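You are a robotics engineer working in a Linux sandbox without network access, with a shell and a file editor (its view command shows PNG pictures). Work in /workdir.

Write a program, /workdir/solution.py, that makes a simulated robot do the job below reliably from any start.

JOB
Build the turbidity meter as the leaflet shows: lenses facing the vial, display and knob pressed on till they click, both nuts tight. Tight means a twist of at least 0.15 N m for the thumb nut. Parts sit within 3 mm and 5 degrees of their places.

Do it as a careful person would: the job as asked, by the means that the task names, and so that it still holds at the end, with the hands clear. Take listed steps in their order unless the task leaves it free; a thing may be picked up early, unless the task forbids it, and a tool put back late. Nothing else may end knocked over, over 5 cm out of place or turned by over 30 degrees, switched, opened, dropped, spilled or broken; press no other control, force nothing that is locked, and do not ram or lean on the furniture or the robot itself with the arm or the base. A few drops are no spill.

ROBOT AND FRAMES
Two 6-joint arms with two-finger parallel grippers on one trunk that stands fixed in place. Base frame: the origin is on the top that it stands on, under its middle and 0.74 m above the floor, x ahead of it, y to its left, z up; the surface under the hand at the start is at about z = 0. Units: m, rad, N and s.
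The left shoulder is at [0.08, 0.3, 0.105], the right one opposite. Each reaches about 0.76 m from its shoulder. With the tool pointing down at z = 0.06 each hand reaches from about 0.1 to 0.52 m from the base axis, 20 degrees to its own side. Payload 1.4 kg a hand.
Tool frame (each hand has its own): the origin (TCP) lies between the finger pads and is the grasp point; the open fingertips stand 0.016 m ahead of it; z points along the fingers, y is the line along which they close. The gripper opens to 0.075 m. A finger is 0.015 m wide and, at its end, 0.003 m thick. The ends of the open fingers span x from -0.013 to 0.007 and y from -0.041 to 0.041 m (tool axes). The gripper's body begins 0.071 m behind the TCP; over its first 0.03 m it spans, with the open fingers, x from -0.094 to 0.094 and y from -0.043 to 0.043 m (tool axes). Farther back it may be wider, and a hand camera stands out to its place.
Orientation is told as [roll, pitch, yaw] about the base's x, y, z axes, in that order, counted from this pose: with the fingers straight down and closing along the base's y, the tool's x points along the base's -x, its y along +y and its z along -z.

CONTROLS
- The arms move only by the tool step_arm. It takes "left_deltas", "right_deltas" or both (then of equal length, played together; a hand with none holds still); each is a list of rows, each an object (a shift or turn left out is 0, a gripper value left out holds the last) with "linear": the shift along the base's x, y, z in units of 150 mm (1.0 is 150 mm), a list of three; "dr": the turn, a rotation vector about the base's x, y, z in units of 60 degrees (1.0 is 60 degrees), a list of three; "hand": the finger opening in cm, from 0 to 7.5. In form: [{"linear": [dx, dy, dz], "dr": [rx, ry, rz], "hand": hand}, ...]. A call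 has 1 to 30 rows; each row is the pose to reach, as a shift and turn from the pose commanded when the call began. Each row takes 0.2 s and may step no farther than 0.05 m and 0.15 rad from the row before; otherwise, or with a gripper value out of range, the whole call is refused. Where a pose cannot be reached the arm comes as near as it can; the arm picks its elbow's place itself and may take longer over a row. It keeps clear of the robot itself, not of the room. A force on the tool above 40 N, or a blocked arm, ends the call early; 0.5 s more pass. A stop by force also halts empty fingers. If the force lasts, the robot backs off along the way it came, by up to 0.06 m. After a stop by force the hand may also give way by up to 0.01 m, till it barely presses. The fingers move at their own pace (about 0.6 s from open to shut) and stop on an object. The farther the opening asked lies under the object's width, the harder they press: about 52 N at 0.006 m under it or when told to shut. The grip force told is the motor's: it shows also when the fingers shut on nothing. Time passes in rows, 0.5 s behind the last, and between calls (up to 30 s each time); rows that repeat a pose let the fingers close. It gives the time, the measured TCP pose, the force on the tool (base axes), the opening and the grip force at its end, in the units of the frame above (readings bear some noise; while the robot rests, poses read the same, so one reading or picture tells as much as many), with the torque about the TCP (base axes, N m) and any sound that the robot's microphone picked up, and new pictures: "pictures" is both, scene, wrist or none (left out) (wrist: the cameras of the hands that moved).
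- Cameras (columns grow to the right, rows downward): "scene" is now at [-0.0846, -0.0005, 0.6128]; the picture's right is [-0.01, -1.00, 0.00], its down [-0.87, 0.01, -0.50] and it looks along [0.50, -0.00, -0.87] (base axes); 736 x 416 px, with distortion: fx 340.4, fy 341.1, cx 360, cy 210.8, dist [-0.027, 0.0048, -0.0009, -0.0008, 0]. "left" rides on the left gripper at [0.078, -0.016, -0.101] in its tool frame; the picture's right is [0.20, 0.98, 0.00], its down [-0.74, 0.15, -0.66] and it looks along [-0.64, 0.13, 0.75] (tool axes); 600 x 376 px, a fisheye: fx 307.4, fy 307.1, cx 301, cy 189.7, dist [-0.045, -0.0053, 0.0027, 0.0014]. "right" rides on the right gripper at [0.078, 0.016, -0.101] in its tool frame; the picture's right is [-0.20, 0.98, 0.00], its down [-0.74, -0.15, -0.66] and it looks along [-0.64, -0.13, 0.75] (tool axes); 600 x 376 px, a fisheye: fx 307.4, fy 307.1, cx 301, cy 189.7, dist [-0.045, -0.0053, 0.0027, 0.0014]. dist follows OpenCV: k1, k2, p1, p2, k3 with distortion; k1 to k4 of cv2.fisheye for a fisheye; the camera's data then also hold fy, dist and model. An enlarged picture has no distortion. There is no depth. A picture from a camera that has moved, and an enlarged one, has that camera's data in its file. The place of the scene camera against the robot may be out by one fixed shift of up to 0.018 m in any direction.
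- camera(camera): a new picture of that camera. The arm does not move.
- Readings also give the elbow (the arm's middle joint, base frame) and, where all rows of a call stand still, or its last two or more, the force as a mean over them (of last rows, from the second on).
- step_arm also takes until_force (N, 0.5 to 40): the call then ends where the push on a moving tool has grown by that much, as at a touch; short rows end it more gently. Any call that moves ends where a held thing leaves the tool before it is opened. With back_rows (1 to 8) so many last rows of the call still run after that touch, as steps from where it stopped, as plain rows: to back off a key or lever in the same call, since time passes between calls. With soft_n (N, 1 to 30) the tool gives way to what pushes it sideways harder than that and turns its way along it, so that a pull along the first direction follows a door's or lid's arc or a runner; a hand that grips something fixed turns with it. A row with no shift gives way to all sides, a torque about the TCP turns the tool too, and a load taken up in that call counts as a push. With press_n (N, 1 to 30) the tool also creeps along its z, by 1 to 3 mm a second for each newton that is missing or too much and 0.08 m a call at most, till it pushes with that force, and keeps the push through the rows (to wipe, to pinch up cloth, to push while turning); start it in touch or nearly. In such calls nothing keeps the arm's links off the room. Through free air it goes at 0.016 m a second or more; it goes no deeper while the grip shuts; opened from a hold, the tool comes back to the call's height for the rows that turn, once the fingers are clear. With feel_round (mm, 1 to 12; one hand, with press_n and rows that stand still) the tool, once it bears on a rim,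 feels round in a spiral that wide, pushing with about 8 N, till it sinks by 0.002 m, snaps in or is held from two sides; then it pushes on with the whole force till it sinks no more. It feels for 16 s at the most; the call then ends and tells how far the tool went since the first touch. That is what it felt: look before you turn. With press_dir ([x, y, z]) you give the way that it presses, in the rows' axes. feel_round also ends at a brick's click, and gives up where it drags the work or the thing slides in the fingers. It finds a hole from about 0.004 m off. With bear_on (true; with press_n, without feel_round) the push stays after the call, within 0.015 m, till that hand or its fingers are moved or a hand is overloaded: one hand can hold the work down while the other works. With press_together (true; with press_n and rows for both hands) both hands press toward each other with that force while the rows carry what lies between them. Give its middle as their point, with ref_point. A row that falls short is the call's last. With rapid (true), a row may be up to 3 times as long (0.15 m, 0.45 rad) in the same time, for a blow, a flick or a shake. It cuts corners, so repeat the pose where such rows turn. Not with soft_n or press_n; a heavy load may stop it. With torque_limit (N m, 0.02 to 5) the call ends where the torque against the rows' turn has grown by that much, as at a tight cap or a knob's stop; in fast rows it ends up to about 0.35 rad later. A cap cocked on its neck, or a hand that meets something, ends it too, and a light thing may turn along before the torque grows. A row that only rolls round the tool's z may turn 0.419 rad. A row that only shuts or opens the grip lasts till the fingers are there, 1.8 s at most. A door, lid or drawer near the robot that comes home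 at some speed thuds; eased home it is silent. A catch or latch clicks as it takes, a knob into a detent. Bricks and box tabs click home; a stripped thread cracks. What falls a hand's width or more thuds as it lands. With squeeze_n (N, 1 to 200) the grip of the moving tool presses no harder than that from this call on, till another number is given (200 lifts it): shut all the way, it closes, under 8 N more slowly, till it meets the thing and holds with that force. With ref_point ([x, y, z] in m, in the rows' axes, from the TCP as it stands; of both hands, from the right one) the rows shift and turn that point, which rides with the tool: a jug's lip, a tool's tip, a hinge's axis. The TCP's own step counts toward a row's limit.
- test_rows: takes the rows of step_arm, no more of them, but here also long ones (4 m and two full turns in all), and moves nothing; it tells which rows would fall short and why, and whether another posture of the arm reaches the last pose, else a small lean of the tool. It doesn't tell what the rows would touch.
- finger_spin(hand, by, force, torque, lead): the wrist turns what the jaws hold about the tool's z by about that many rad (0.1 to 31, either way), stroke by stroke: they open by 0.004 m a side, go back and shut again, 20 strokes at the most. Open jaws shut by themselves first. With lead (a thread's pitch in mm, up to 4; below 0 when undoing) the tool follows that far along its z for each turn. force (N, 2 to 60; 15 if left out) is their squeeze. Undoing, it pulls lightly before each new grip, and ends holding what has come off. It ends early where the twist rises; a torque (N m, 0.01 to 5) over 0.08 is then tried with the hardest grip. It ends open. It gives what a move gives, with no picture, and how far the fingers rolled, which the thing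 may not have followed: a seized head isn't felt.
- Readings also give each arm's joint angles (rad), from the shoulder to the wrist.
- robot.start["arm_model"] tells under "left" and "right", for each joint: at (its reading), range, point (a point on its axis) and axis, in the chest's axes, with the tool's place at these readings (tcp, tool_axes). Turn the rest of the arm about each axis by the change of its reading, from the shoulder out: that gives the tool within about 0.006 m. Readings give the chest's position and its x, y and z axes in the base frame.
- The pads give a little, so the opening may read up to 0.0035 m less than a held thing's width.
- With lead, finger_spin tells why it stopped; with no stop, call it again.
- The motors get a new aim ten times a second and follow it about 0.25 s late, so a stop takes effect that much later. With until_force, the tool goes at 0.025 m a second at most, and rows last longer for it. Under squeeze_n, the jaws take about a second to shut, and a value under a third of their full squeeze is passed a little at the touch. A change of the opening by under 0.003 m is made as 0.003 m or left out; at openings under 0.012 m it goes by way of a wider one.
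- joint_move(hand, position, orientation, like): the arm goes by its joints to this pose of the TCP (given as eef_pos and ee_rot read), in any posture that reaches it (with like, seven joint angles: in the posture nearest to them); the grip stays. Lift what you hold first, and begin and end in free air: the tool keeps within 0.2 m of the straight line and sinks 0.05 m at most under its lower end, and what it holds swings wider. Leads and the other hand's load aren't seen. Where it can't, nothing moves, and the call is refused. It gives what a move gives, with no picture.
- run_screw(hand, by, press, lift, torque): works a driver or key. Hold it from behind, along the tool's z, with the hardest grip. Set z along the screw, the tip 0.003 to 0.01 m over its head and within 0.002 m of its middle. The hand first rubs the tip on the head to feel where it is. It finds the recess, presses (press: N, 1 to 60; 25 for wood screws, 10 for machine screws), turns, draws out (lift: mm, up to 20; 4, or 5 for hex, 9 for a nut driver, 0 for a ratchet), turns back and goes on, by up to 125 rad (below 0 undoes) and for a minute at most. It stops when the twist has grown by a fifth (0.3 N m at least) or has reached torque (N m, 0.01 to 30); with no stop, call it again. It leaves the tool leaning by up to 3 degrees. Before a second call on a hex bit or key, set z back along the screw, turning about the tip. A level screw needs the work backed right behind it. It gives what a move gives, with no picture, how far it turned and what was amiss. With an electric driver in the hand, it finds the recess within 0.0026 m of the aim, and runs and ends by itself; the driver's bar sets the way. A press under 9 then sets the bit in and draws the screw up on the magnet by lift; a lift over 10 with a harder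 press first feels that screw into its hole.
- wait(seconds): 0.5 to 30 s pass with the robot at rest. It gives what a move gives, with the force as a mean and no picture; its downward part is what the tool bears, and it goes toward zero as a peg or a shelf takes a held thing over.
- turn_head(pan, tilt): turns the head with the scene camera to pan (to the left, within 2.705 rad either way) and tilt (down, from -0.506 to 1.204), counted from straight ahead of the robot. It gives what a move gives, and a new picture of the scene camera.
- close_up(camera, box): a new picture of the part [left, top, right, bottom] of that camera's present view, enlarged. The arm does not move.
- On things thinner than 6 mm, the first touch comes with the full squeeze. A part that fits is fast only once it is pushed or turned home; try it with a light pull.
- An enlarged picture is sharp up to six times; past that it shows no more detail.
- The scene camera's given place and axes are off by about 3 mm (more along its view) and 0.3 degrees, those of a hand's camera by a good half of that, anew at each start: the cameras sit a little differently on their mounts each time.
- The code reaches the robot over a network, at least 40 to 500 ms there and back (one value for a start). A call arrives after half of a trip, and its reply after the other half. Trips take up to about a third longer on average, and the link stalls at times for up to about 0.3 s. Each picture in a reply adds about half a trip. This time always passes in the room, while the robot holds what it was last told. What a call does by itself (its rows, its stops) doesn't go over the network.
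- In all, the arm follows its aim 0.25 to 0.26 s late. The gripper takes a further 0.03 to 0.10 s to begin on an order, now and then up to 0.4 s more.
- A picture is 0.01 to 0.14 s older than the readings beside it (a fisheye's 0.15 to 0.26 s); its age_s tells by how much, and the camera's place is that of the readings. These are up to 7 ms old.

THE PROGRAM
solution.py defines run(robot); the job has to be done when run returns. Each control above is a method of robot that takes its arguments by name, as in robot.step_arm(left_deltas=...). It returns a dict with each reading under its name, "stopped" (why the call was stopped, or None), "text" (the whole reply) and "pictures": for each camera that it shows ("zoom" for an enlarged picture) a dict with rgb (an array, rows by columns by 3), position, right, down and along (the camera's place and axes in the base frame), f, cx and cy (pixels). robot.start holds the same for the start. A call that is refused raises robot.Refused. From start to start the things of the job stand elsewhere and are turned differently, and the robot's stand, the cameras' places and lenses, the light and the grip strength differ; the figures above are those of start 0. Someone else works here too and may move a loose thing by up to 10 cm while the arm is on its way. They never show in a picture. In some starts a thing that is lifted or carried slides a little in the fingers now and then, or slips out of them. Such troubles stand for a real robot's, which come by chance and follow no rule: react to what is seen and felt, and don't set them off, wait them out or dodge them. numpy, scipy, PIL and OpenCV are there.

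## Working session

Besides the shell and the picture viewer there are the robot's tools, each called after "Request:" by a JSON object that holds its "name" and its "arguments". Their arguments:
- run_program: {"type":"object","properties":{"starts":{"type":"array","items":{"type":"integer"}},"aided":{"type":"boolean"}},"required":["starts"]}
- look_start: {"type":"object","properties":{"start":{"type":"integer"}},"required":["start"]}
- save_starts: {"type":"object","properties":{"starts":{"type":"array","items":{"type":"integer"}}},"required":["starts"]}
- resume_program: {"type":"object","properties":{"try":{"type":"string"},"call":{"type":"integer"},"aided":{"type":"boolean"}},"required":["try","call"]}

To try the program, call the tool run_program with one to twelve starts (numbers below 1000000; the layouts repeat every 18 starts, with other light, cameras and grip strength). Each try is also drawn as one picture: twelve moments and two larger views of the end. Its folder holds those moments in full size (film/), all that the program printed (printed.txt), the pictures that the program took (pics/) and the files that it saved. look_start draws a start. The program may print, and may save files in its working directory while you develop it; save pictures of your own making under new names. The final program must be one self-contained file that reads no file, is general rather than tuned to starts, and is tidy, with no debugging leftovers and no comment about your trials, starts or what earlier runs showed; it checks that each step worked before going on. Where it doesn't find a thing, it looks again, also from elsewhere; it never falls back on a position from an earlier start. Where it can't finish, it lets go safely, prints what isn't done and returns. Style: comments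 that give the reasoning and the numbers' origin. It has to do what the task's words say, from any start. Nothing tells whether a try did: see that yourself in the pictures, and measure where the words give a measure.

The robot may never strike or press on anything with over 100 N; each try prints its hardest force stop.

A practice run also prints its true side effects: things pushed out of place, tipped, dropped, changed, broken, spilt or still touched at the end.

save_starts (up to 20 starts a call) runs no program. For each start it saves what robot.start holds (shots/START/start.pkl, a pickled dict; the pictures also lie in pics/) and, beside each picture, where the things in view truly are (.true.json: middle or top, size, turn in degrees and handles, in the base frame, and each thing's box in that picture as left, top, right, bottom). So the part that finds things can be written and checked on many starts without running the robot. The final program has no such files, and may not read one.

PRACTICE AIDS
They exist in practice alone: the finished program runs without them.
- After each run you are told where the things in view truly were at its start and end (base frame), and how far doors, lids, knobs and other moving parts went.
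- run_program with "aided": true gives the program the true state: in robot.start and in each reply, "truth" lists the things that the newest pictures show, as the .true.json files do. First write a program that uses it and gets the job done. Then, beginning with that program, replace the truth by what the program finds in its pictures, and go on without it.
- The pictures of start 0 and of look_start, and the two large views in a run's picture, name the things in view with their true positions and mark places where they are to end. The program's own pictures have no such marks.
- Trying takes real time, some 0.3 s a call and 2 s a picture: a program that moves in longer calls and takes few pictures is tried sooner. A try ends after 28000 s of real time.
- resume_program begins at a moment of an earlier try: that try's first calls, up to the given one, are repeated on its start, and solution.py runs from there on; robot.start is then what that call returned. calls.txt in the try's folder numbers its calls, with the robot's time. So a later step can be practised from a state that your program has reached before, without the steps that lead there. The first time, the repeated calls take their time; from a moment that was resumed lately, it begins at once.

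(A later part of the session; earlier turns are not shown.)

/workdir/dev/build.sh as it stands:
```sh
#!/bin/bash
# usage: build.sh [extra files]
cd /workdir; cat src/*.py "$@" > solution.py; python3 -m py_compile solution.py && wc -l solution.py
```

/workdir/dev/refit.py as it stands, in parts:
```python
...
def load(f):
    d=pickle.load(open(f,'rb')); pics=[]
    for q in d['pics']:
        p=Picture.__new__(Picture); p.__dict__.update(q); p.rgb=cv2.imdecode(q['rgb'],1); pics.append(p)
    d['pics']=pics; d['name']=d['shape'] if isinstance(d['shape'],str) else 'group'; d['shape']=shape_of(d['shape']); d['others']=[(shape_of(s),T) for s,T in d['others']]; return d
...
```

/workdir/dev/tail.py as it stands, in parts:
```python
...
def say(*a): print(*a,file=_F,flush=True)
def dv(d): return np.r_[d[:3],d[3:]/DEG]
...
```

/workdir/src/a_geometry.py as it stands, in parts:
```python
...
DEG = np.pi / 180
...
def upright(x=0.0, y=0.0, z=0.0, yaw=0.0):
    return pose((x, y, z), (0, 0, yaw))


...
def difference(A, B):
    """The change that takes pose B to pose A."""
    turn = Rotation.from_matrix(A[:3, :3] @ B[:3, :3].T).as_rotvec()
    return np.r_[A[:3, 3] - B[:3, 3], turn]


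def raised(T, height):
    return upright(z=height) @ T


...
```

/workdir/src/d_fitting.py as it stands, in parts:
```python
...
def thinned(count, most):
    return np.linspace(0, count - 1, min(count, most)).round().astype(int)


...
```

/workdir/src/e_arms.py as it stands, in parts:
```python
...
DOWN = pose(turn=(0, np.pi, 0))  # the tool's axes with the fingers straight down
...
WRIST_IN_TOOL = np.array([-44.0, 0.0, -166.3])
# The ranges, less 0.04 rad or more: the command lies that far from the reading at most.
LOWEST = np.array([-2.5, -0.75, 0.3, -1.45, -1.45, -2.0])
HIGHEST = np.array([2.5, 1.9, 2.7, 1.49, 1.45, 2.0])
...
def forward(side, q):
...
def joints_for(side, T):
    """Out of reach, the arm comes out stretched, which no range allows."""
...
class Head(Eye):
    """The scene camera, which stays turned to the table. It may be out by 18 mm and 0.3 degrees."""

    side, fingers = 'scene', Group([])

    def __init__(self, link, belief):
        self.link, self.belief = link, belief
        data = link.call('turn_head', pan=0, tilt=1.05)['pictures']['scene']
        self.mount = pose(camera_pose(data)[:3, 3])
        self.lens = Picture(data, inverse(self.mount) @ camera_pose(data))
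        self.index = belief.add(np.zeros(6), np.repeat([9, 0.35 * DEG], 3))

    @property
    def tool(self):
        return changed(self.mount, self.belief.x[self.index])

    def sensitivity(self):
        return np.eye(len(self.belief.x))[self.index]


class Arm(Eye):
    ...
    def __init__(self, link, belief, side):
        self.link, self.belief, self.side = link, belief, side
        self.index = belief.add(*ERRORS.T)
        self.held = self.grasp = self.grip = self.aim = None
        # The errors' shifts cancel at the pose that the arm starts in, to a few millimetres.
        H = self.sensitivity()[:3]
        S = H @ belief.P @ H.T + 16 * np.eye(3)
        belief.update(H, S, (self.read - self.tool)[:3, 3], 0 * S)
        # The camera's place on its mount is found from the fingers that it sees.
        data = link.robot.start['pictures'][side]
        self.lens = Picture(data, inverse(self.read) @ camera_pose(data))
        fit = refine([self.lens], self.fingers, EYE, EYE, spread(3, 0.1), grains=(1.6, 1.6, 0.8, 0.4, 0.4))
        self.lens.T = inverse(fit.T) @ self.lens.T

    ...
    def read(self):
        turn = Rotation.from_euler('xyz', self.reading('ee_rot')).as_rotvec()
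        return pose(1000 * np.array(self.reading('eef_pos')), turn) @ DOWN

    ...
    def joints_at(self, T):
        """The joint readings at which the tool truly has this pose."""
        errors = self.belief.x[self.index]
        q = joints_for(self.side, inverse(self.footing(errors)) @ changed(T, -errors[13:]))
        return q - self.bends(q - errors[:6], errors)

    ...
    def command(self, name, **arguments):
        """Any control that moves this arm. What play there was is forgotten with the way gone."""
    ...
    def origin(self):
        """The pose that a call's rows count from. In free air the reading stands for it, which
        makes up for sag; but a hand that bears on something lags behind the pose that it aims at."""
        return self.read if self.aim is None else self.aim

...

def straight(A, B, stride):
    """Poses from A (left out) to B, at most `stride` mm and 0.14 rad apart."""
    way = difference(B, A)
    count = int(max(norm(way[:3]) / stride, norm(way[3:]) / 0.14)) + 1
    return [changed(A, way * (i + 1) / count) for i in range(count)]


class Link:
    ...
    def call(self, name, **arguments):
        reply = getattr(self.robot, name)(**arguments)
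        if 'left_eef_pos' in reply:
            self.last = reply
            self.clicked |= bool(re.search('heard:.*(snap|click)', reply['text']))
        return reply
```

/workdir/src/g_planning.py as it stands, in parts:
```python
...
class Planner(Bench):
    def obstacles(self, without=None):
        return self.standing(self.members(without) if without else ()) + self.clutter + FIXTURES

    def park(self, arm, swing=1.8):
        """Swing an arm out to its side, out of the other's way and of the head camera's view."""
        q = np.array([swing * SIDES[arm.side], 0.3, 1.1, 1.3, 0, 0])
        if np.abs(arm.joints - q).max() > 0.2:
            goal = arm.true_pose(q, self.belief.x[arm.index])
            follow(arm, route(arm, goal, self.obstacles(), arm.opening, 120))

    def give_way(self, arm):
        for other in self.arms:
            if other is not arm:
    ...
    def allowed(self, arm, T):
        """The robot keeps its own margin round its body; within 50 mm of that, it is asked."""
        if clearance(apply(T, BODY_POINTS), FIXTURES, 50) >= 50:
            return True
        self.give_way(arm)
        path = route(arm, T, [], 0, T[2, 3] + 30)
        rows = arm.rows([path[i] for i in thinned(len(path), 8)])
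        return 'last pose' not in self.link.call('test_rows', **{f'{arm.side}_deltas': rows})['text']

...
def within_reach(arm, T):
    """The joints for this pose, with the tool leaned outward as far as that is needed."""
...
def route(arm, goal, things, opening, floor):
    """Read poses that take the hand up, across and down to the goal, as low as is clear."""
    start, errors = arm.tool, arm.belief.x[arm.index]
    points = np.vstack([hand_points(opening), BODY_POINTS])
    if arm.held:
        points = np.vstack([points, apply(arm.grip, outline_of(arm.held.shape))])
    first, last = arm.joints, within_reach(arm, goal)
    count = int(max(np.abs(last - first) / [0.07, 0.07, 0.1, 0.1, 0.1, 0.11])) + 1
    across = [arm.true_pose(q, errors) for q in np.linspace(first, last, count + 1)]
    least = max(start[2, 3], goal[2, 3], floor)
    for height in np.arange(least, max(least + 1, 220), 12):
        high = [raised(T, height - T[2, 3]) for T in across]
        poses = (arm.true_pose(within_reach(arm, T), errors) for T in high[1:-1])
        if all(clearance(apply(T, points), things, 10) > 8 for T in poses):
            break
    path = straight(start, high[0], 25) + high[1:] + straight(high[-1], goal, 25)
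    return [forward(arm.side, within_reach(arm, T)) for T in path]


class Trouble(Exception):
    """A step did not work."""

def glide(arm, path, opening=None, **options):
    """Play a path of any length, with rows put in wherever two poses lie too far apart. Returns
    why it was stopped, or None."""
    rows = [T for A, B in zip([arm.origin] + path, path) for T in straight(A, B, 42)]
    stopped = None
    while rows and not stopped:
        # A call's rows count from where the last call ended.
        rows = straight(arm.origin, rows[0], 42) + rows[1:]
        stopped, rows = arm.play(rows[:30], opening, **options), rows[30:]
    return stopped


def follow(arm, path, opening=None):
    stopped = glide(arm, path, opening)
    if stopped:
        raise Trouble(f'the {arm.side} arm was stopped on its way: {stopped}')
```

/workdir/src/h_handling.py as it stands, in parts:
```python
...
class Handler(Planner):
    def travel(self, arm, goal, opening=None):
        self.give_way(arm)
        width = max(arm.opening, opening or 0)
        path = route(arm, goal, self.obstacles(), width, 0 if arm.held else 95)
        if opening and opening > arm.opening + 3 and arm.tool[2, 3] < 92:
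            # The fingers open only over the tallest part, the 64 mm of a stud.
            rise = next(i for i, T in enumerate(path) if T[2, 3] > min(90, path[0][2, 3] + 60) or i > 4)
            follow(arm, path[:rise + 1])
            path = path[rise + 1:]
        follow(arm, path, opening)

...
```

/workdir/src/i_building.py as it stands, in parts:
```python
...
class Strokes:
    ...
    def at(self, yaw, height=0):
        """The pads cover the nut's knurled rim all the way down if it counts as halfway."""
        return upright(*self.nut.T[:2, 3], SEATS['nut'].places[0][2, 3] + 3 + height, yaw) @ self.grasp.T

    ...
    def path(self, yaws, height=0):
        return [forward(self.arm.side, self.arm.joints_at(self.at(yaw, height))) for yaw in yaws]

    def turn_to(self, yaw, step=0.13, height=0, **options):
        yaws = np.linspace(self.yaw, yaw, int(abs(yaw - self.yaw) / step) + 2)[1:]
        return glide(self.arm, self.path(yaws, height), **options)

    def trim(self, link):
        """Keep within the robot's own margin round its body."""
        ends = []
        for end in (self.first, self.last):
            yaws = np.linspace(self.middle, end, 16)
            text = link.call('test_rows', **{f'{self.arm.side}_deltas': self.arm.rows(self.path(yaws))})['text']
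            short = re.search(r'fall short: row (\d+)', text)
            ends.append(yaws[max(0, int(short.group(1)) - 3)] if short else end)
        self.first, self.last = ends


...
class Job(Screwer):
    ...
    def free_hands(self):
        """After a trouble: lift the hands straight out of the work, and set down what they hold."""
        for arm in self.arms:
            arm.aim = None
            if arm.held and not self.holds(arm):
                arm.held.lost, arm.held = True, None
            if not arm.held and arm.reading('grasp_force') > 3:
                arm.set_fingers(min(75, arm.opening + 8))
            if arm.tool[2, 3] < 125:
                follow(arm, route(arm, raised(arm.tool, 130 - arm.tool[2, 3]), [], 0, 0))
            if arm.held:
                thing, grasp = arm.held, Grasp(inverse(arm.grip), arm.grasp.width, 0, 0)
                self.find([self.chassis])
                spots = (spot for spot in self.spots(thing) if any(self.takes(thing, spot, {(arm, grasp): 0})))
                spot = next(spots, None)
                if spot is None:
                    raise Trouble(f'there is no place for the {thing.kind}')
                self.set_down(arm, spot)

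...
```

```bash
cd /workdir; python3 - <<'E'
import pickle,numpy as np
np.set_printoptions(precision=3,suppress=True,linewidth=200)
for s in range(0,18,2):
    d=pickle.load(open(f'shots/{s}/start.pkl','rb'))
    print(s,d['left_eef_pos'],d['left_ee_rot'],d['right_eef_pos'],d['right_ee_rot'])
print([ (j['range']) for j in d['arm_model']['left']['joints']] if 'joints' in d['arm_model']['left'] else d['arm_model']['left'])
E
grep -c "out of reach" runs/017_start*/log.txt; grep -h "TEXT" runs/017_start*/log.txt | cut -c1-170 | sed -E 's/[0-9.]+/N/g' | sort | uniq -c | sort -rn | head -20
```

```text
0 [0.397, 0.2964, 0.1083] [-0.005, 0.025, 0.0] [0.3987, -0.2969, 0.1167] [0.003, 0.033, -0.002]
2 [0.3944, 0.298, 0.1041] [0.003, 0.035, 0.002] [0.3982, -0.2971, 0.1233] [0.003, 0.012, 0.0]
4 [0.3972, 0.2966, 0.1114] [-0.005, 0.025, 0.0] [0.397, -0.2968, 0.1199] [0.003, 0.035, -0.002]
6 [0.3957, 0.2968, 0.1152] [-0.005, 0.028, 0.002] [0.3953, -0.2969, 0.1203] [0.004, 0.044, -0.002]
8 [0.3973, 0.2968, 0.1098] [-0.005, 0.023, 0.002] [0.3977, -0.2968, 0.1177] [0.006, 0.033, 0.0]
10 [0.3974, 0.2968, 0.1041] [-0.002, 0.023, 0.0] [0.3991, -0.2966, 0.1165] [0.004, 0.032, -0.002]
12 [0.397, 0.2963, 0.1099] [-0.005, 0.025, -0.002] [0.3971, -0.2966, 0.1188] [0.005, 0.039, 0.002]
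14 [0.3977, 0.2964, 0.1008] [-0.005, 0.024, 0.0] [0.3988, -0.2965, 0.1161] [0.007, 0.03, -0.001]
16 [0.3964, 0.2965, 0.1103] [-0.005, 0.026, 0.002] [0.3971, -0.2965, 0.1184] [0.005, 0.037, 0.007]
{'at': [0.00663, 0.44872, 0.0, 1.33675, 1.38213, 1.56591, 0.00768], 'range': [[-2.58309, 3.01942], [-1.53589, 2.05949], [0.0, 0.0], [0.03491, 3.05433], [-1.53589, 1.53589], [0.03491, 3.10669], [-2.05949, 2.05949]], 'point': [[0.06, 0.3, -0.0409], [0.08, 0.2998, 0.0], [0.08, 0.2998, 0.0], [0.1945, 0.2991, 0.2379], [0.4467, 0.2974, 0.2443], [0.4842, 0.2971, 0.1693], [0.4438, 0.2972, 0.1351]], 'axis': [[0.0, 0.0, -1.0], [0.0067, 1.0, 0.0], [0.0, 0.0, 0.0], [0.0067, 1.0, 0.0], [0.0067, 1.0, 0.0], [0.9996, -0.0067, -0.026], [0.0261, 0.0047, 0.9997]], 'slides': [False, False, False, False, False, False, False], 'tcp': [0.3964, 0.2966, 0.0053], 'tool_axes': [[-0.9997, -0.001, 0.0261], [-0.0012, 1.0, -0.0047], [-0.0261, -0.0047, -0.9997]]}
runs/017_start0/log.txt:0
runs/017_start12/log.txt:0
runs/017_start2/log.txt:2
runs/017_start8/log.txt:0
      8       TEXT stopped in row N (left hand): the torque grew by the amount asked; the commanded pose is now the measured one
      6       TEXT stopped in row N (right hand): the torque grew by the amount asked; the commanded pose is now the measured one
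      6       TEXT heard: snap
      1       TEXT left hand out of reach, approached as far as the arm can: row N (row N: joint N at its end (N is at the shoulder); short by N m and N rad)
```

```bash
cd /workdir; for s in 12; do grep -E "=====|TROUBLE|RANGE|STROKE|WRENCH|SEATED|TRUTH|PUSH|BOTTOM" runs/017_start$s/log.txt | cut -c1-150; done
```

```text
===== block left width 46 pitch 10 cost 4.1 
  BOTTOM [-0.89 -0.16 -0.28  0.09  0.07  0.09] [0.8, 0.0, 5.1]
   SEATED block [0.32 0.04 0.46 0.3  0.07 0.22] 0.84
   TRUTH block [0.192, 0.056, 0.022] in chassis [-48.1   0.1  22. ] foot 12.5 yaw 0.0 tilt 0
===== lamp right width 20 pitch 0 cost 2.7 
  BOTTOM [-0.46  0.85  0.8   1.08 -0.28  0.05] [-0.8, -0.8, 1.4]
   SEATED lamp [ 0.15  0.03  0.59 -0.49 -0.28 -0.03] 0.82
   TRUTH lamp [0.174, 0.045, 0.032] in chassis [-68.5  -5.2  32. ] foot 15.5 yaw 90.0 tilt 0
===== beam left width 20 pitch 10 cost 4.0 
  BOTTOM [-0.25 -0.19  0.63 -0.64 -0.2  -0.1 ] [0.5, -0.9, 3.4]
   SEATED beam [-0.12  0.01  0.04 -0.15  0.76  0.36] 0.92
   TRUTH beam [0.214, 0.056, 0.032] in chassis [-27.   -6.4  32. ] foot 15.5 yaw -90.0 tilt 0
===== scatter left width 8.1 pitch 0 cost 5.0 
  BOTTOM [-0.12 -0.32  0.43 -0.32 -0.06 -0.1 ] [0.0, 0.0, 4.6]
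   SEATED scatter [-0.75  0.85  1.28  2.08  0.21  0.68] 0.69
   TRUTH scatter [0.188, 0.07, 0.032] in chassis [-47.8  14.6  32. ] foot 15.5 yaw -1.0 tilt 0
===== battery left width 42 pitch 0 cost 1.5 
  BOTTOM [ 0.09 -0.51  0.94 -0.03 -0.35  0.18] [0.1, 0.5, -0.8]
   SEATED battery [ 0.92 -0.02 -0.52  0.13 -0.98  0.12] 0.9
   TRUTH battery [0.303, 0.09, 0.023] in chassis [68.   0.1 23. ] foot 12.0 yaw 180.0 tilt 0
===== board right width 14 pitch 0 cost 1.6 
  BOTTOM [ 1.05  0.27  0.78  0.28 -0.2  -0.09] [1.6, 1.4, 5.6]
   SEATED board [ 0.33 -0.06  0.97 -0.39 -0.33  0.1 ] 0.75
   TRUTH board [0.255, 0.075, 0.037] in chassis [17.7 -0.2 37. ] foot 12.5 yaw 0.0 tilt 0
===== display right width 30 pitch 0 cost 4.4 spot
===== display left width 30 pitch 0 cost 0.4 
  BOTTOM [ 1.06  0.56  3.55 -0.44 -0.83 -0.04] [-1.2, 1.1, 3.3]
  BOTTOM [ 0.94  0.29  3.32 -0.35 -1.04 -0.03] [-0.5, 1.6, 3.3]
  PUSH 12 [ 1.26  0.3   2.94 -0.34 -1.05  0.02] [-2.3, -0.4, 10.0]
  PUSH 20 [ 1.1   0.34  0.13 -0.63 -1.28  0.01] [-2.9, 1.9, 14.3]
   SEATED display [ 0.59 -0.07  1.03 -0.14 -1.12 -0.16] 0.94
   TRUTH display [0.246, 0.072, 0.04] in chassis [ 8.2 -0.4 40. ] foot 33.0 yaw 0.0 tilt 1
===== cover right width 60 pitch 10 cost 2.7 
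TROUBLE the cover is not where it was
===== cover right width 60 pitch 10 cost 3.8 
  BOTTOM [ 0.86  0.01 -0.07 -0.12 -0.1  -0.08] [0.5, 0.5, 2.0]
   SEATED cover [ 0.24  0.13  0.   -0.38 -0.06  0.2 ] 0.85
   TRUTH cover [0.237, 0.071, 0.035] in chassis [-0.7  1.2 35. ] foot 12.0 yaw 0.0 tilt 0
===== nut right width 24 pitch 0 cost 0.1 
  BOTTOM [-0.56 -0.65  6.85  0.7   0.13  0.22] [0.4, 1.8, 2.7]
   SEATED nut [-0.38  0.12  0.65 -0.02 -0.    0.04] 0.78
  RANGE left 0 4.19
   SEATED nut [ 0.25  0.61  0.87  0.21  0.48 -0.05] 0.81
  STROKE 0.67 [ 1.33  0.22  0.21  0.18 -0.53 -0.  ] [0.05, 0.01, 0.05] None
  STROKE 1.33 [ 1.22  0.14 -0.49  0.2  -0.43 -0.  ] [-0.11, -0.01, 0.01] None
  STROKE 2.0 [-0.35  0.15 -1.03 -0.01 -0.33 -0.  ] [-0.02, 0.07, 0.03] None
  STROKE 2.67 [-1.15  0.14 -0.53  0.05 -0.04 -0.  ] [0.07, 0.01, 0.03] None
  STROKE 3.33 [-0.53 -0.36 -0.36 -0.06 -0.3   0.  ] [0.0, 0.06, 0.03] None
  STROKE 4.0 [-0.46  0.54 -1.    0.2   0.16  0.  ] [-0.15, 0.03, 0.04] None
  STROKE 4.67 [ 0.25  0.04 -0.81  0.16 -0.36  0.  ] [-0.11, 0.03, 0.07] None
  STROKE 5.33 [ 0.25  0.15 -1.11  0.13 -0.23 -0.  ] [0.04, 0.02, 0.07] None
  STROKE 6.0 [-0.24 -0.55 -0.58 -0.28 -0.56 -0.  ] [0.02, 0.04, -0.01] None
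  STROKE 6.08 [ 0.46 -0.81  0.07 -0.03 -0.73  0.  ] [0.02, 0.0, -0.01] stopped in row 5 (left hand): the torque grew by the amount asked; the commande
  WRENCH 7 [0.13, 0.07, -0.05] [0.2, -0.9, 0.1] stopped in row 9 (left hand): the torque grew by the amount asked; the commanded pose is now the measu
   SEATED nut [-0.22 -0.34  0.78 -0.16  0.06 -0.02] 0.7
   TRUTH nut [0.151, 0.043, 0.06] in chassis [-91.1  -0.4  60. ] foot 51.0 yaw 18.0 tilt 0
   TRUTH nut [0.518, -0.281, 0.009] in chassis [ 165.1 -417.5    9. ] foot 0.0 yaw -164.0 tilt 0
===== nut right width 24 pitch 10 cost 3.3 
  BOTTOM [-0.92 -0.72  8.65  0.46  0.19  0.21] [1.3, 0.4, 3.4]
  BOTTOM [-1.41 -0.09  8.15  0.51  0.23 -0.01] [1.2, 0.2, 2.9]
  BOTTOM [-1.09 -0.87  7.9   0.35  0.4   0.28] [2.0, 1.0, 4.1]
   SEATED nut [ 0.15 -0.65  0.65  0.62  0.4  -0.03] 0.74
  RANGE left 0 4.09
   SEATED nut [-0.5  -0.11  0.79 -0.1   0.3  -0.  ] 0.76
  STROKE 0.65 [ 0.68  0.21 -0.77 -0.14 -0.32  0.  ] [0.04, -0.02, 0.07] None
  STROKE 1.3 [-0.41 -0.1  -0.53  0.07  0.21 -0.  ] [-0.06, -0.03, 0.07] None
  STROKE 1.95 [-0.39 -0.58 -0.67  0.07 -0.22  0.  ] [-0.01, 0.06, 0.02] None
  STROKE 2.6 [ 0.2  -0.39 -0.34  0.23 -0.16  0.  ] [-0.03, 0.01, 0.06] None
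  STROKE 3.25 [-0.21 -0.31 -0.21  0.38  0.08  0.  ] [-0.08, 0.01, 0.05] None
  STROKE 3.9 [ 0.29  0.6  -0.52  0.33 -0.25 -0.  ] [-0.1, -0.03, 0.07] None
  STROKE 4.56 [-0.6  -0.19 -0.06  0.01 -0.06  0.  ] [0.1, 0.13, 0.0] None
  STROKE 5.21 [ 0.1  -0.49 -0.24  0.33 -0.25  0.  ] [0.12, 0.1, 0.02] None
  STROKE 5.86 [-1.2  -0.98 -0.58 -0.1  -0.11 -0.  ] [0.15, 0.1, 0.06] None
  STROKE 6.13 [ 0.33 -0.98  0.73 -0.61 -0.07  0.  ] [0.0, 0.01, -0.06] stopped in row 15 (left hand): the torque grew by the amount asked; the command
  WRENCH 6 [0.01, 0.05, 0.01] [0.6, 0.2, 0.2] stopped in row 9 (left hand): the torque grew by the amount asked; the commanded pose is now the measure
   SEATED nut [ 1.23 -0.87  3.25 -0.55 -0.25 -0.04] 0.67
TROUBLE the nut is not tight
  RANGE left 10 3.89
   SEATED nut [ 0.27 -0.29 -0.98 -0.32  0.18  0.  ] 0.76
  STROKE 0.08 [ 2.46  1.    0.17  0.13 -0.62  0.  ] [-0.04, -0.05, -0.03] stopped in row 3 (left hand): the torque grew by the amount asked; the comma
  WRENCH 0 [0.08, 0.01, -0.03] [0.0, -0.6, 0.4] stopped in row 3 (left hand): the torque grew by the amount asked; the commanded pose is now the measu
   SEATED nut [-0.83 -1.22  0.12  0.22  0.02  0.01] 0.74
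   TRUTH nut [0.151, 0.043, 0.06] in chassis [-90.8   0.6  60. ] foot 51.0 yaw 18.0 tilt 0
   TRUTH nut [0.325, 0.095, 0.06] in chassis [90.8 -0.6 60. ] foot 51.0 yaw -147.0 tilt 0
===== vial left width 24.8 pitch 0 cost 0.7 
  BOTTOM [-0.35  1.   18.38  0.43  0.33 -0.26] [1.2, -0.2, 0.2]
  BOTTOM [-0.82  0.59  0.73  0.27  0.41  0.03] [0.1, -0.4, 4.6]
   SEATED vial [-0.61  1.54  1.81 -0.47 -0.27  0.01] 0.81
   TRUTH vial [0.194, 0.05, 0.046] in chassis [-47.6  -5.3  46. ] foot 15.0 yaw -12.0 tilt 0
===== knob right width 19 pitch 28 cost 6.3 spot
===== knob left width 19 pitch 0 cost 0.0 
  BOTTOM [-0.6  -0.26  1.32 -0.17  0.06 -0.14] [-0.4, 0.1, 2.1]
  PUSH 12 [ 0.01  0.06  0.84 -0.64 -0.12 -0.04] [1.1, -1.5, 9.6]
  PUSH 20 [-0.21  0.08 -0.76 -0.94 -0.28 -0.04] [0.8, -1.9, 13.2]
   SEATED knob [-0.69  0.87  1.65  0.18  0.48 -0.01] 0.81
   TRUTH knob [0.275, 0.08, 0.061] in chassis [38.6 -0.3 61. ] foot 52.5 yaw -106.0 tilt 0
===== hood left width 40 pitch 0 cost 0.0 
  BOTTOM [ 0.32  0.88  0.95 -0.36  0.06 -0.17] [0.6, -0.6, 0.4]
   SEATED hood [-0.02  0.03  0.19 -0.61 -0.44 -0.  ] 0.86
   TRUTH hood [0.194, 0.05, 0.068] in chassis [-47.6  -5.3  68. ] foot 51.0 yaw 37.0 tilt 0
   TRUTH chassis [0.238, 0.069, 0.032] in chassis [ 0.  0. 32.] foot 0.0 yaw 0.0 tilt 0
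   TRUTH block [0.192, 0.055, 0.022] in chassis [-48.1   0.1  22. ] foot 12.5 yaw 0.0 tilt 0
   TRUTH board [0.256, 0.075, 0.037] in chassis [19.   0.5 37. ] foot 12.5 yaw 0.0 tilt 0
   TRUTH battery [0.304, 0.089, 0.023] in chassis [69.  -0.2 23. ] foot 12.0 yaw 180.0 tilt 0
   TRUTH cover [0.238, 0.07, 0.035] in chassis [ 0.3  1.  35. ] foot 12.0 yaw 0.0 tilt 0
   TRUTH vial [0.194, 0.05, 0.046] in chassis [-47.6  -5.3  46. ] foot 15.0 yaw -12.0 tilt 0
   TRUTH hood [0.194, 0.05, 0.068] in chassis [-47.6  -5.3  68. ] foot 51.0 yaw 37.0 tilt 0
   TRUTH display [0.246, 0.072, 0.04] in chassis [ 8.5  0.5 40. ] foot 33.0 yaw 0.0 tilt 1
   TRUTH nut [0.151, 0.043, 0.06] in chassis [-90.8   0.6  60. ] foot 51.0 yaw 18.0 tilt 0
   TRUTH nut [0.325, 0.095, 0.06] in chassis [90.8 -0.6 60. ] foot 51.0 yaw -147.0 tilt 0
   TRUTH knob [0.275, 0.08, 0.061] in chassis [38.6 -0.3 61. ] foot 52.5 yaw -106.0 tilt 0
```

```bash
cd /workdir; for s in 2 8; do echo "== $s"; grep -E "=====|TROUBLE|RANGE|WRENCH|SEATED|PUSH|out of reach|DIP" runs/017_start$s/log.txt | awk '/DIP/{n++;next} {if(n)printf("  dips %d\n",n); n=0; print}' | cut -c1-110; done
```

```text
== 2
===== block left width 58 pitch 20 cost 9.8 spot
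      TEXT left hand out of reach, approached as far as the arm can: row 28 (row 28: joint 4 at its end (1 is 
      KEYS {'left hand out of reach, approached as far as the arm can': 'row 28 (row 28: joint 4 at its end (1
===== block right width 46 pitch 0 cost 1.3 
  dips 2
   SEATED block [-0.55  0.13  1.03  0.17  0.72 -0.45] 0.81
===== lamp right width 20 pitch 0 cost 1.4 
  dips 3
   SEATED lamp [ 0.27 -0.4   0.87 -0.16 -0.25 -0.12] 0.81
===== beam left width 20 pitch 0 cost 1.5 
  dips 2
   SEATED beam [-0.69  0.47  0.36 -0.19  0.66 -0.05] 0.88
===== scatter left width 8.1 pitch 0 cost 5.1 
  dips 2
   SEATED scatter [-0.6   0.01  1.09  0.37 -0.21  0.51] 0.65
===== battery right width 42 pitch 0 cost 1.4 
  dips 2
   SEATED battery [ 0.94  0.12 -0.46 -0.25 -1.23  0.13] 0.91
===== board right width 14 pitch 0 cost 1.6 
  dips 3
   SEATED board [ 1.01 -0.06  0.96 -0.39 -0.38  0.1 ] 0.76
===== display right width 30 pitch 0 cost 0.1 
  dips 4
  PUSH 12 [-0.21  0.6   3.05  0.91 -0.67  0.  ] [1.2, 1.1, 8.1]
  PUSH 20 [-0.3   1.22  2.01  1.14 -0.97  0.14] [1.2, 2.1, 12.8]
  PUSH 28 [-0.16  0.88 -1.07  1.65 -1.57  0.07] [-0.2, -0.3, 13.5]
   SEATED display [-0.14  0.22  1.17  0.66 -1.11  0.08] 0.91
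===== cover left width 60 pitch 10 cost 3.8 
  dips 3
   SEATED cover [ 0.18  0.03  0.37  0.09 -0.22  0.13] 0.83
===== nut right width 24 pitch 0 cost 0.0 
  dips 2
   SEATED nut [-0.48  0.08  0.98  0.12  0.08  0.01] 0.78
  RANGE left 0 4.09
   SEATED nut [ 0.1   0.69  0.46  0.18  0.57 -0.02] 0.76
  WRENCH 9 [0.06, 0.13, 0.0] [-1.0, -0.4, 0.6] stopped in row 12 (left hand): the torque grew by the amount as
   SEATED nut [ 0.13  0.61  0.27  0.13  0.48 -0.02] 0.75
===== nut right width 24 pitch 0 cost 0.2 
  dips 5
   SEATED nut [0.   0.05 0.19 0.13 0.41 0.01] 0.79
  RANGE right 0 3.99
   SEATED nut [-0.32 -0.09  0.69  0.17  0.13  0.02] 0.78
  WRENCH 9 [-0.02, 0.0, 0.02] [-0.9, -0.2, -0.6] stopped in row 10 (right hand): the torque grew by the amount
   SEATED nut [-0.07 -0.69  0.61 -0.09  0.48  0.  ] 0.7
===== vial right width 24.8 pitch 0 cost 0.6 
  dips 4
   SEATED vial [-1.28 -0.96  2.05 -0.11 -0.35  0.03] 0.79
===== knob right width 19 pitch 0 cost 0.0 
  dips 2
  PUSH 12 [ 0.06  0.62  0.71  0.88 -0.96 -0.  ] [1.1, 1.3, 5.4]
  PUSH 20 [-0.08  0.42 -0.49  1.1  -1.34  0.05] [1.1, 1.2, 11.1]
  PUSH 28 [-0.12  0.4  -1.74  1.32 -1.57 -0.  ] [0.7, 0.9, 12.6]
   SEATED knob [-1.   -0.74  1.4  -0.99  1.    0.  ] 0.81
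===== hood left width 40 pitch 0 cost 0.7 
  dips 1
   SEATED hood [ 0.33 -0.52 -0.52 -0.6  -1.06  0.03] 0.79
== 8
===== block left width 46 pitch 0 cost 1.3 
  dips 8
   SEATED block [ 0.23 -0.22  0.51 -0.41 -0.62 -0.01] 0.81
===== lamp left width 8.1 pitch 0 cost 5.1 
  dips 4
   SEATED lamp [-0.25 -0.58  1.02  0.22  0.25 -0.09] 0.87
===== beam left width 8.1 pitch 0 cost 4.3 
  dips 2
   SEATED beam [-0.33  0.05  0.84  0.25  0.27  0.09] 0.85
===== scatter left width 20 pitch 0 cost 1.8 
  dips 2
   SEATED scatter [-0.42 -0.3   0.41 -0.75  0.26 -0.44] 0.85
===== battery left width 42 pitch 10 cost 4.0 
  dips 2
   SEATED battery [-0.09 -0.34 -0.94  0.44  0.39  0.1 ] 0.85
===== board right width 14 pitch 0 cost 2.1 
  dips 3
   SEATED board [ 0.14  0.04  1.03  0.16  0.24 -0.06] 0.77
===== display right width 30 pitch 0 cost 0.3 
  dips 2
  PUSH 12 [-1.04 -0.25  2.76 -0.51  0.3   0.11] [-2.3, 0.2, 10.8]
  PUSH 20 [-1.47 -0.27 -0.27 -0.92  0.4   0.12] [-1.1, -1.2, 14.9]
   SEATED display [-0.17 -0.02  0.55  0.03  0.54  0.39] 0.9
===== cover right width 60 pitch 0 cost 1.2 
  dips 2
   SEATED cover [ 0.39 -0.07  0.47  0.14 -0.16 -0.05] 0.86
===== nut right width 24 pitch 0 cost 0.0 
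  dips 3
   SEATED nut [ 0.18 -0.04  0.62 -0.36 -0.24 -0.01] 0.78
  RANGE right 0 4.09
   SEATED nut [ 0.16 -0.1   0.38 -0.24 -0.28 -0.  ] 0.77
  WRENCH 10 [-0.03, 0.04, 0.05] [0.0, -0.8, 0.1] stopped in row 13 (right hand): the torque grew by the amount
   SEATED nut [-0.44  0.42  0.6  -0.19 -0.04  0.01] 0.72
===== nut right width 24 pitch 0 cost 0.1 
  dips 2
   SEATED nut [-0.04  0.06  0.51 -0.46 -0.14  0.01] 0.81
  RANGE right 0 1.4
   SEATED nut [-0.19  0.14  0.48 -0.19  0.26 -0.01] 0.77
  WRENCH 8 [-0.04, 0.01, -0.02] [-0.1, -0.1, -0.6] stopped in row 10 (right hand): the torque grew by the amou
   SEATED nut [-0.29  0.35  0.71  0.3   0.04 -0.01] 0.71
===== vial left width 24.8 pitch 0 cost 1.8 
  dips 3
   SEATED vial [-1.63 -0.57  2.59  0.13 -0.08  0.01] 0.79
===== knob right width 19 pitch 0 cost 0.0 
  dips 2
  PUSH 12 [-0.13  0.93  0.74 -0.31 -0.07 -0.03] [0.4, 0.5, 11.2]
  PUSH 20 [ 0.43  1.15 -0.47 -0.96 -0.1  -0.12] [0.2, 0.5, 13.5]
   SEATED knob [ 0.22  1.35  0.77  0.66 -0.02  0.  ] 0.8
===== hood left width 40 pitch 0 cost 0.8 
  dips 1
   SEATED hood [-0.29 -0.54 -0.25 -0.48  0.4  -0.03] 0.78
```

```bash
cd /workdir; python3 - <<'E'
p='src/e_arms.py'; s=open(p).read()
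a=s.index("    @property\n    def origin(self):"); b=s.index("def straight(A, B, stride):")
s=s[:a]+'''    def sync(self):
        """Rows count from the commanded pose, which no reading tells. A move by joints sets it."""
        self.sent = forward(self.side, np.clip(self.joints + self.sag, *RANGE))
        turn = Rotation.from_matrix((self.sent @ DOWN)[:3, :3]).as_euler('xyz')
        self.command('joint_move', hand=self.side, position=(self.sent[:3, 3] / 1000).tolist(),
                     orientation=turn.tolist())
        self.synced = True

    def commands(self, path, lag):
        """The poses to command for the readings to follow this path of joint angles."""
        return [forward(self.side, np.clip(q + lag, *RANGE)) for q in path]

    def rows(self, commands, opening=None):
        steps = [difference(T, self.sent) for T in commands]
        hand = {} if opening is None else {'hand': float(opening) / 10}
        return [{'linear': (step[:3] / 150).tolist(), 'dr': (step[3:] / (60 * DEG)).tolist(), **hand}
                for step in steps]

    def play(self, path, opening=None, bearing=False, lag=None, **options):
        """Run through these joint readings; returns why the arm stopped short, or None.

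        The command leads by the lag last seen in free air. `bearing` tells that the hand may end up
        pushing on something: it then stays behind for another reason, which is not made up for.
        """
        poses = self.commands(path, self.lag if lag is None else lag)
        poses = [T for A, B in zip([self.sent] + poses, poses) for T in straight(A, B, 45)]
        for first in range(0, len(poses), 30):
            batch = poses[first:first + 30]
            reply = self.command('step_arm', **{f'{self.side}_deltas': self.rows(batch, opening)}, **options)
            self.sent = batch[-1]
            stopped = reply['stopped'] or ('out of reach' if 'out of reach' in reply['text'] else None)
            if stopped:
                self.sent, self.synced = forward(self.side, self.joints + self.sag), False
                break
        self.bearing = bearing and not stopped
        if not self.bearing:
            self.lag = joints_for(self.side, self.sent) - self.joints
            # Friction changes sides, and so drops out of the mean.
            self.sag += 0.2 * (np.clip(self.lag, -0.05, 0.05) - self.sag)
        return stopped

    @property
    def aim(self):
        """The joint readings that the present command is meant to bring about."""
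        return joints_for(self.side, self.sent) - self.lag

    def go(self, *poses, stride=12, **options):
        """Short straight moves through these poses, with a pause at each."""
        path = [forward(self.side, self.aim)]
        for T in poses:
            path += straight(path[-1], forward(self.side, self.joints_at(T)), stride)
            path += path[-1:]
        return self.play([joints_for(self.side, T) for T in path[1:]], **options)

    def set_fingers(self, opening, **options):
        return self.play([self.aim], opening, self.bearing, **options)


'''+s[b:]
s=s.replace("""        self.held = self.grasp = self.grip = self.aim = None
""","""        self.held = self.grasp = self.grip = None
        # The joints rest behind their command by `lag`; `sag` is its mean.
        self.sent, self.lag, self.sag = self.read, np.zeros(6), np.zeros(6)
        self.synced = self.bearing = False
""")
s=s.replace("""# The ranges, less 0.04 rad or more: the command lies that far from the reading at most.
""","""RANGE = np.array([[-2.57, -1.52, 0.05, -1.525, -1.52, -2.05], [2.57, 2.05, 3.04, 1.525, 1.52, 2.05]])
# What the readings keep to: the command lies up to 0.04 rad from them.
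""")
open(p,'w').write(s)

p='src/g_planning.py'; s=open(p).read()
a=s.index("def glide(arm, path")
s=s[:a]+'''def follow(arm, path, opening=None):
    stopped = arm.play(path, opening, lag=arm.sag)
    if stopped:
        raise Trouble(f'the {arm.side} arm was stopped on its way: {stopped}')
'''
s=s.replace('''    """Read poses that take the hand up, across and down to the goal, as low as is clear."""''','''    """Joint readings that take the hand up, across and down to the goal, as low as is clear."""''')
s=s.replace("    return [forward(arm.side, within_reach(arm, T)) for T in path]","    return [within_reach(arm, T) for T in path]")
s=s.replace("""        rows = arm.rows([path[i] for i in thinned(len(path), 8)])""","""        rows = arm.rows(arm.commands([path[i] for i in thinned(len(path), 8)], arm.sag))""")
s=s.replace("""            follow(arm, route(arm, goal, self.obstacles(), arm.opening, 120))
""","""            follow(arm, route(arm, goal, self.obstacles(), arm.opening, 120))
        if not arm.synced:
            arm.sync()
""")
open(p,'w').write(s)

p='src/h_handling.py'; s=open(p).read()
s=s.replace("""            rise = next(i for i, T in enumerate(path) if T[2, 3] > min(90, path[0][2, 3] + 60) or i > 4)
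""","""            rise = next(i for i, q in enumerate(path) if forward(arm.side, q)[2, 3] > 90 or i > 3)
""")
open(p,'w').write(s)

p='src/i_building.py'; s=open(p).read()
s=s.replace("""        return [forward(self.arm.side, self.arm.joints_at(self.at(yaw, height))) for yaw in yaws]""","""        return [self.arm.joints_at(self.at(yaw, height)) for yaw in yaws]""")
s=s.replace("return glide(self.arm, self.path(yaws, height), **options)","return self.arm.play(self.path(yaws, height), **options)")
s=s.replace("""            text = link.call('test_rows', **{f'{self.arm.side}_deltas': self.arm.rows(self.path(yaws))})['text']
""","""            rows = self.arm.rows(self.arm.commands(self.path(yaws), self.arm.sag))
            text = link.call('test_rows', **{f'{self.arm.side}_deltas': rows})['text']
""")
s=s.replace("""            arm.aim = None
""","")
open(p,'w').write(s)
E
cat > dev/e9.py <<'E'
def run(robot):
    job=Job(robot)
    np.set_printoptions(precision=1)
    for arm in job.arms:
        b=arm.read; arm.sync(); say('SYNC',dv(difference(arm.read,b)),'lag',1000*(joints_for(arm.side,arm.sent)-arm.joints), job.link.last['text'][:300].replace('\n',' | '))
    for arm,goal in ((job.arms[1],upright(280,100,90,0.3)@DOWN),(job.arms[0],upright(250,0,100,-0.5)@DOWN),(job.arms[1],upright(300,-200,100,0.9)@DOWN),(job.arms[1],upright(250,50,100,1.2)@DOWN),(job.arms[0],upright(200,200,100,1.2)@DOWN)):
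        for k in range(2):
            job.park(arm); say('PARK lag',1000*arm.lag,'sag',1000*arm.sag); job.travel(arm,goal)
            say('AFTER',dv(difference(arm.tool,goal)),'lag',1000*arm.lag,'q',arm.joints)
            for i in range(3):
                arm.go(raised(goal,-15)); say('  GO',dv(difference(arm.tool,raised(goal,-15))),'lag',1000*arm.lag)
E
dev/build.sh dev/tail.py dev/e9.py; grep -n "glide\|\.origin\|\.aim\b" src/*.py | grep -v "self.aim(" 
```

```text
2077 solution.py
src/e_arms.py:260:        path = [forward(self.side, self.aim)]
src/e_arms.py:267:        return self.play([self.aim], opening, self.bearing, **options)
```

Request:
{"name": "run_program", "arguments": {"starts": [0,2], "aided": true}}

```text
start 0: the program ran to its end; ended at 248 s after 75 calls; force stops 0; side effects: none; picture: runs/019_start0/film.png
truly, at the start (base frame, m): meter chassis middle [0.188, 0.105, 0.032], turned -23.0 degrees; optics block middle [0.297, 0.332, 0.01], turned 41.0 degrees; lamp card middle [0.328, 0.13, 0.017], turned -111.0 degrees; beam sensor card middle [0.388, 0.253, 0.017], turned -73.0 degrees; scatter sensor card middle [0.229, 0.201, 0.017], turned -61.0 degrees; main board middle [0.312, -0.271, 0.025], turned -172.0 degrees; battery pack middle [0.255, -0.147, 0.011], turned 31.0 degrees; meter cover middle [0.449, 0.11, 0.023], turned 83.0 degrees; measuring vial middle [0.183, 0.32, 0.031], turned -134.0 degrees; light hood middle [0.458, 0.287, 0.017], turned 70.0 degrees; display module middle [0.368, -0.024, 0.007], turned 88.0 degrees; thumb nut middle [0.314, -0.015, 0.009], turned 43.0 degrees; thumb nut middle [0.395, -0.331, 0.009], turned -11.0 degrees; reading knob middle [0.356, -0.199, 0.009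], turned -177.0 degrees; knurled rotor nut middle [0.37, -0.455, 0.007], turned 90.0 degrees; rotor plate middle [0.28, -0.47, 0.004], turned -95.0 degrees
truly, at the end (base frame, m): meter chassis middle [0.188, 0.105, 0.032], turned -23.0 degrees; optics block middle [0.297, 0.332, 0.01], turned 41.0 degrees; lamp card middle [0.328, 0.13, 0.017], turned -111.0 degrees; beam sensor card middle [0.388, 0.253, 0.017], turned -73.0 degrees; scatter sensor card middle [0.229, 0.201, 0.017], turned -61.0 degrees; main board middle [0.312, -0.271, 0.025], turned -172.0 degrees; battery pack middle [0.255, -0.147, 0.011], turned 31.0 degrees; meter cover middle [0.449, 0.11, 0.023], turned 83.0 degrees; measuring vial middle [0.183, 0.32, 0.031], turned -134.0 degrees; light hood middle [0.458, 0.287, 0.017], turned 70.0 degrees; display module middle [0.368, -0.024, 0.007], turned 88.0 degrees; thumb nut middle [0.314, -0.015, 0.009], turned 43.0 degrees; thumb nut middle [0.395, -0.331, 0.009], turned -11.0 degrees; reading knob middle [0.356, -0.199, 0.009], turned -177.0 degrees; pump rotor middle [0.275, -0.56, 0.016], turned -84.0 degrees; rotor plate middle [0.28, -0.47, 0.004], turned -95.0 degrees

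start 2: the program ran to its end; ended at 283 s after 75 calls; force stops 0; side effects: none; picture: runs/019_start2/film.png
truly, at the start (base frame, m): meter chassis middle [0.252, -0.018, 0.032], turned 22.0 degrees; optics block middle [0.173, 0.249, 0.01], turned 110.0 degrees; lamp card middle [0.36, 0.083, 0.017], turned -115.0 degrees; beam sensor card middle [0.333, 0.127, 0.017], turned -113.0 degrees; scatter sensor card middle [0.354, 0.217, 0.017], turned -108.0 degrees; main board middle [0.245, -0.477, 0.025], turned -4.0 degrees; battery pack middle [0.362, -0.189, 0.011], turned 2.0 degrees; meter cover middle [0.44, -0.002, 0.023], turned -97.0 degrees; measuring vial middle [0.178, 0.116, 0.031], turned -26.0 degrees; light hood middle [0.452, 0.206, 0.017], turned -105.0 degrees; display module middle [0.44, -0.267, 0.007], turned 66.0 degrees; thumb nut middle [0.227, -0.149, 0.009], turned 134.0 degrees; thumb nut middle [0.46, -0.21, 0.009], turned -141.0 degrees; reading knob middle [0.271, -0.184, 0.009], turned 101.0 degrees; knurled rotor nut middle [0.37, -0.555, 0.007], turned 90.0 degrees; rotor plate middle [0.28, -0.57, 0.004], turned -95.0 degrees
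truly, at the end (base frame, m): meter chassis middle [0.252, -0.018, 0.032], turned 22.0 degrees; optics block middle [0.173, 0.249, 0.01], turned 110.0 degrees; lamp card middle [0.36, 0.083, 0.017], turned -115.0 degrees; beam sensor card middle [0.333, 0.127, 0.017], turned -113.0 degrees; scatter sensor card middle [0.354, 0.217, 0.017], turned -108.0 degrees; main board middle [0.245, -0.477, 0.025], turned -4.0 degrees; battery pack middle [0.362, -0.189, 0.011], turned 2.0 degrees; meter cover middle [0.44, -0.002, 0.023], turned -97.0 degrees; measuring vial middle [0.178, 0.116, 0.031], turned -26.0 degrees; light hood middle [0.452, 0.206, 0.017], turned -105.0 degrees; display module middle [0.44, -0.267, 0.007], turned 66.0 degrees; thumb nut middle [0.227, -0.149, 0.009], turned 134.0 degrees; thumb nut middle [0.46, -0.21, 0.009], turned -141.0 degrees; reading knob middle [0.271, -0.184, 0.009], turned 101.0 degrees; pump rotor middle [0.275, -0.66, 0.016], turned -84.0 degrees; rotor plate middle [0.28, -0.57, 0.004], turned -95.0 degrees
```

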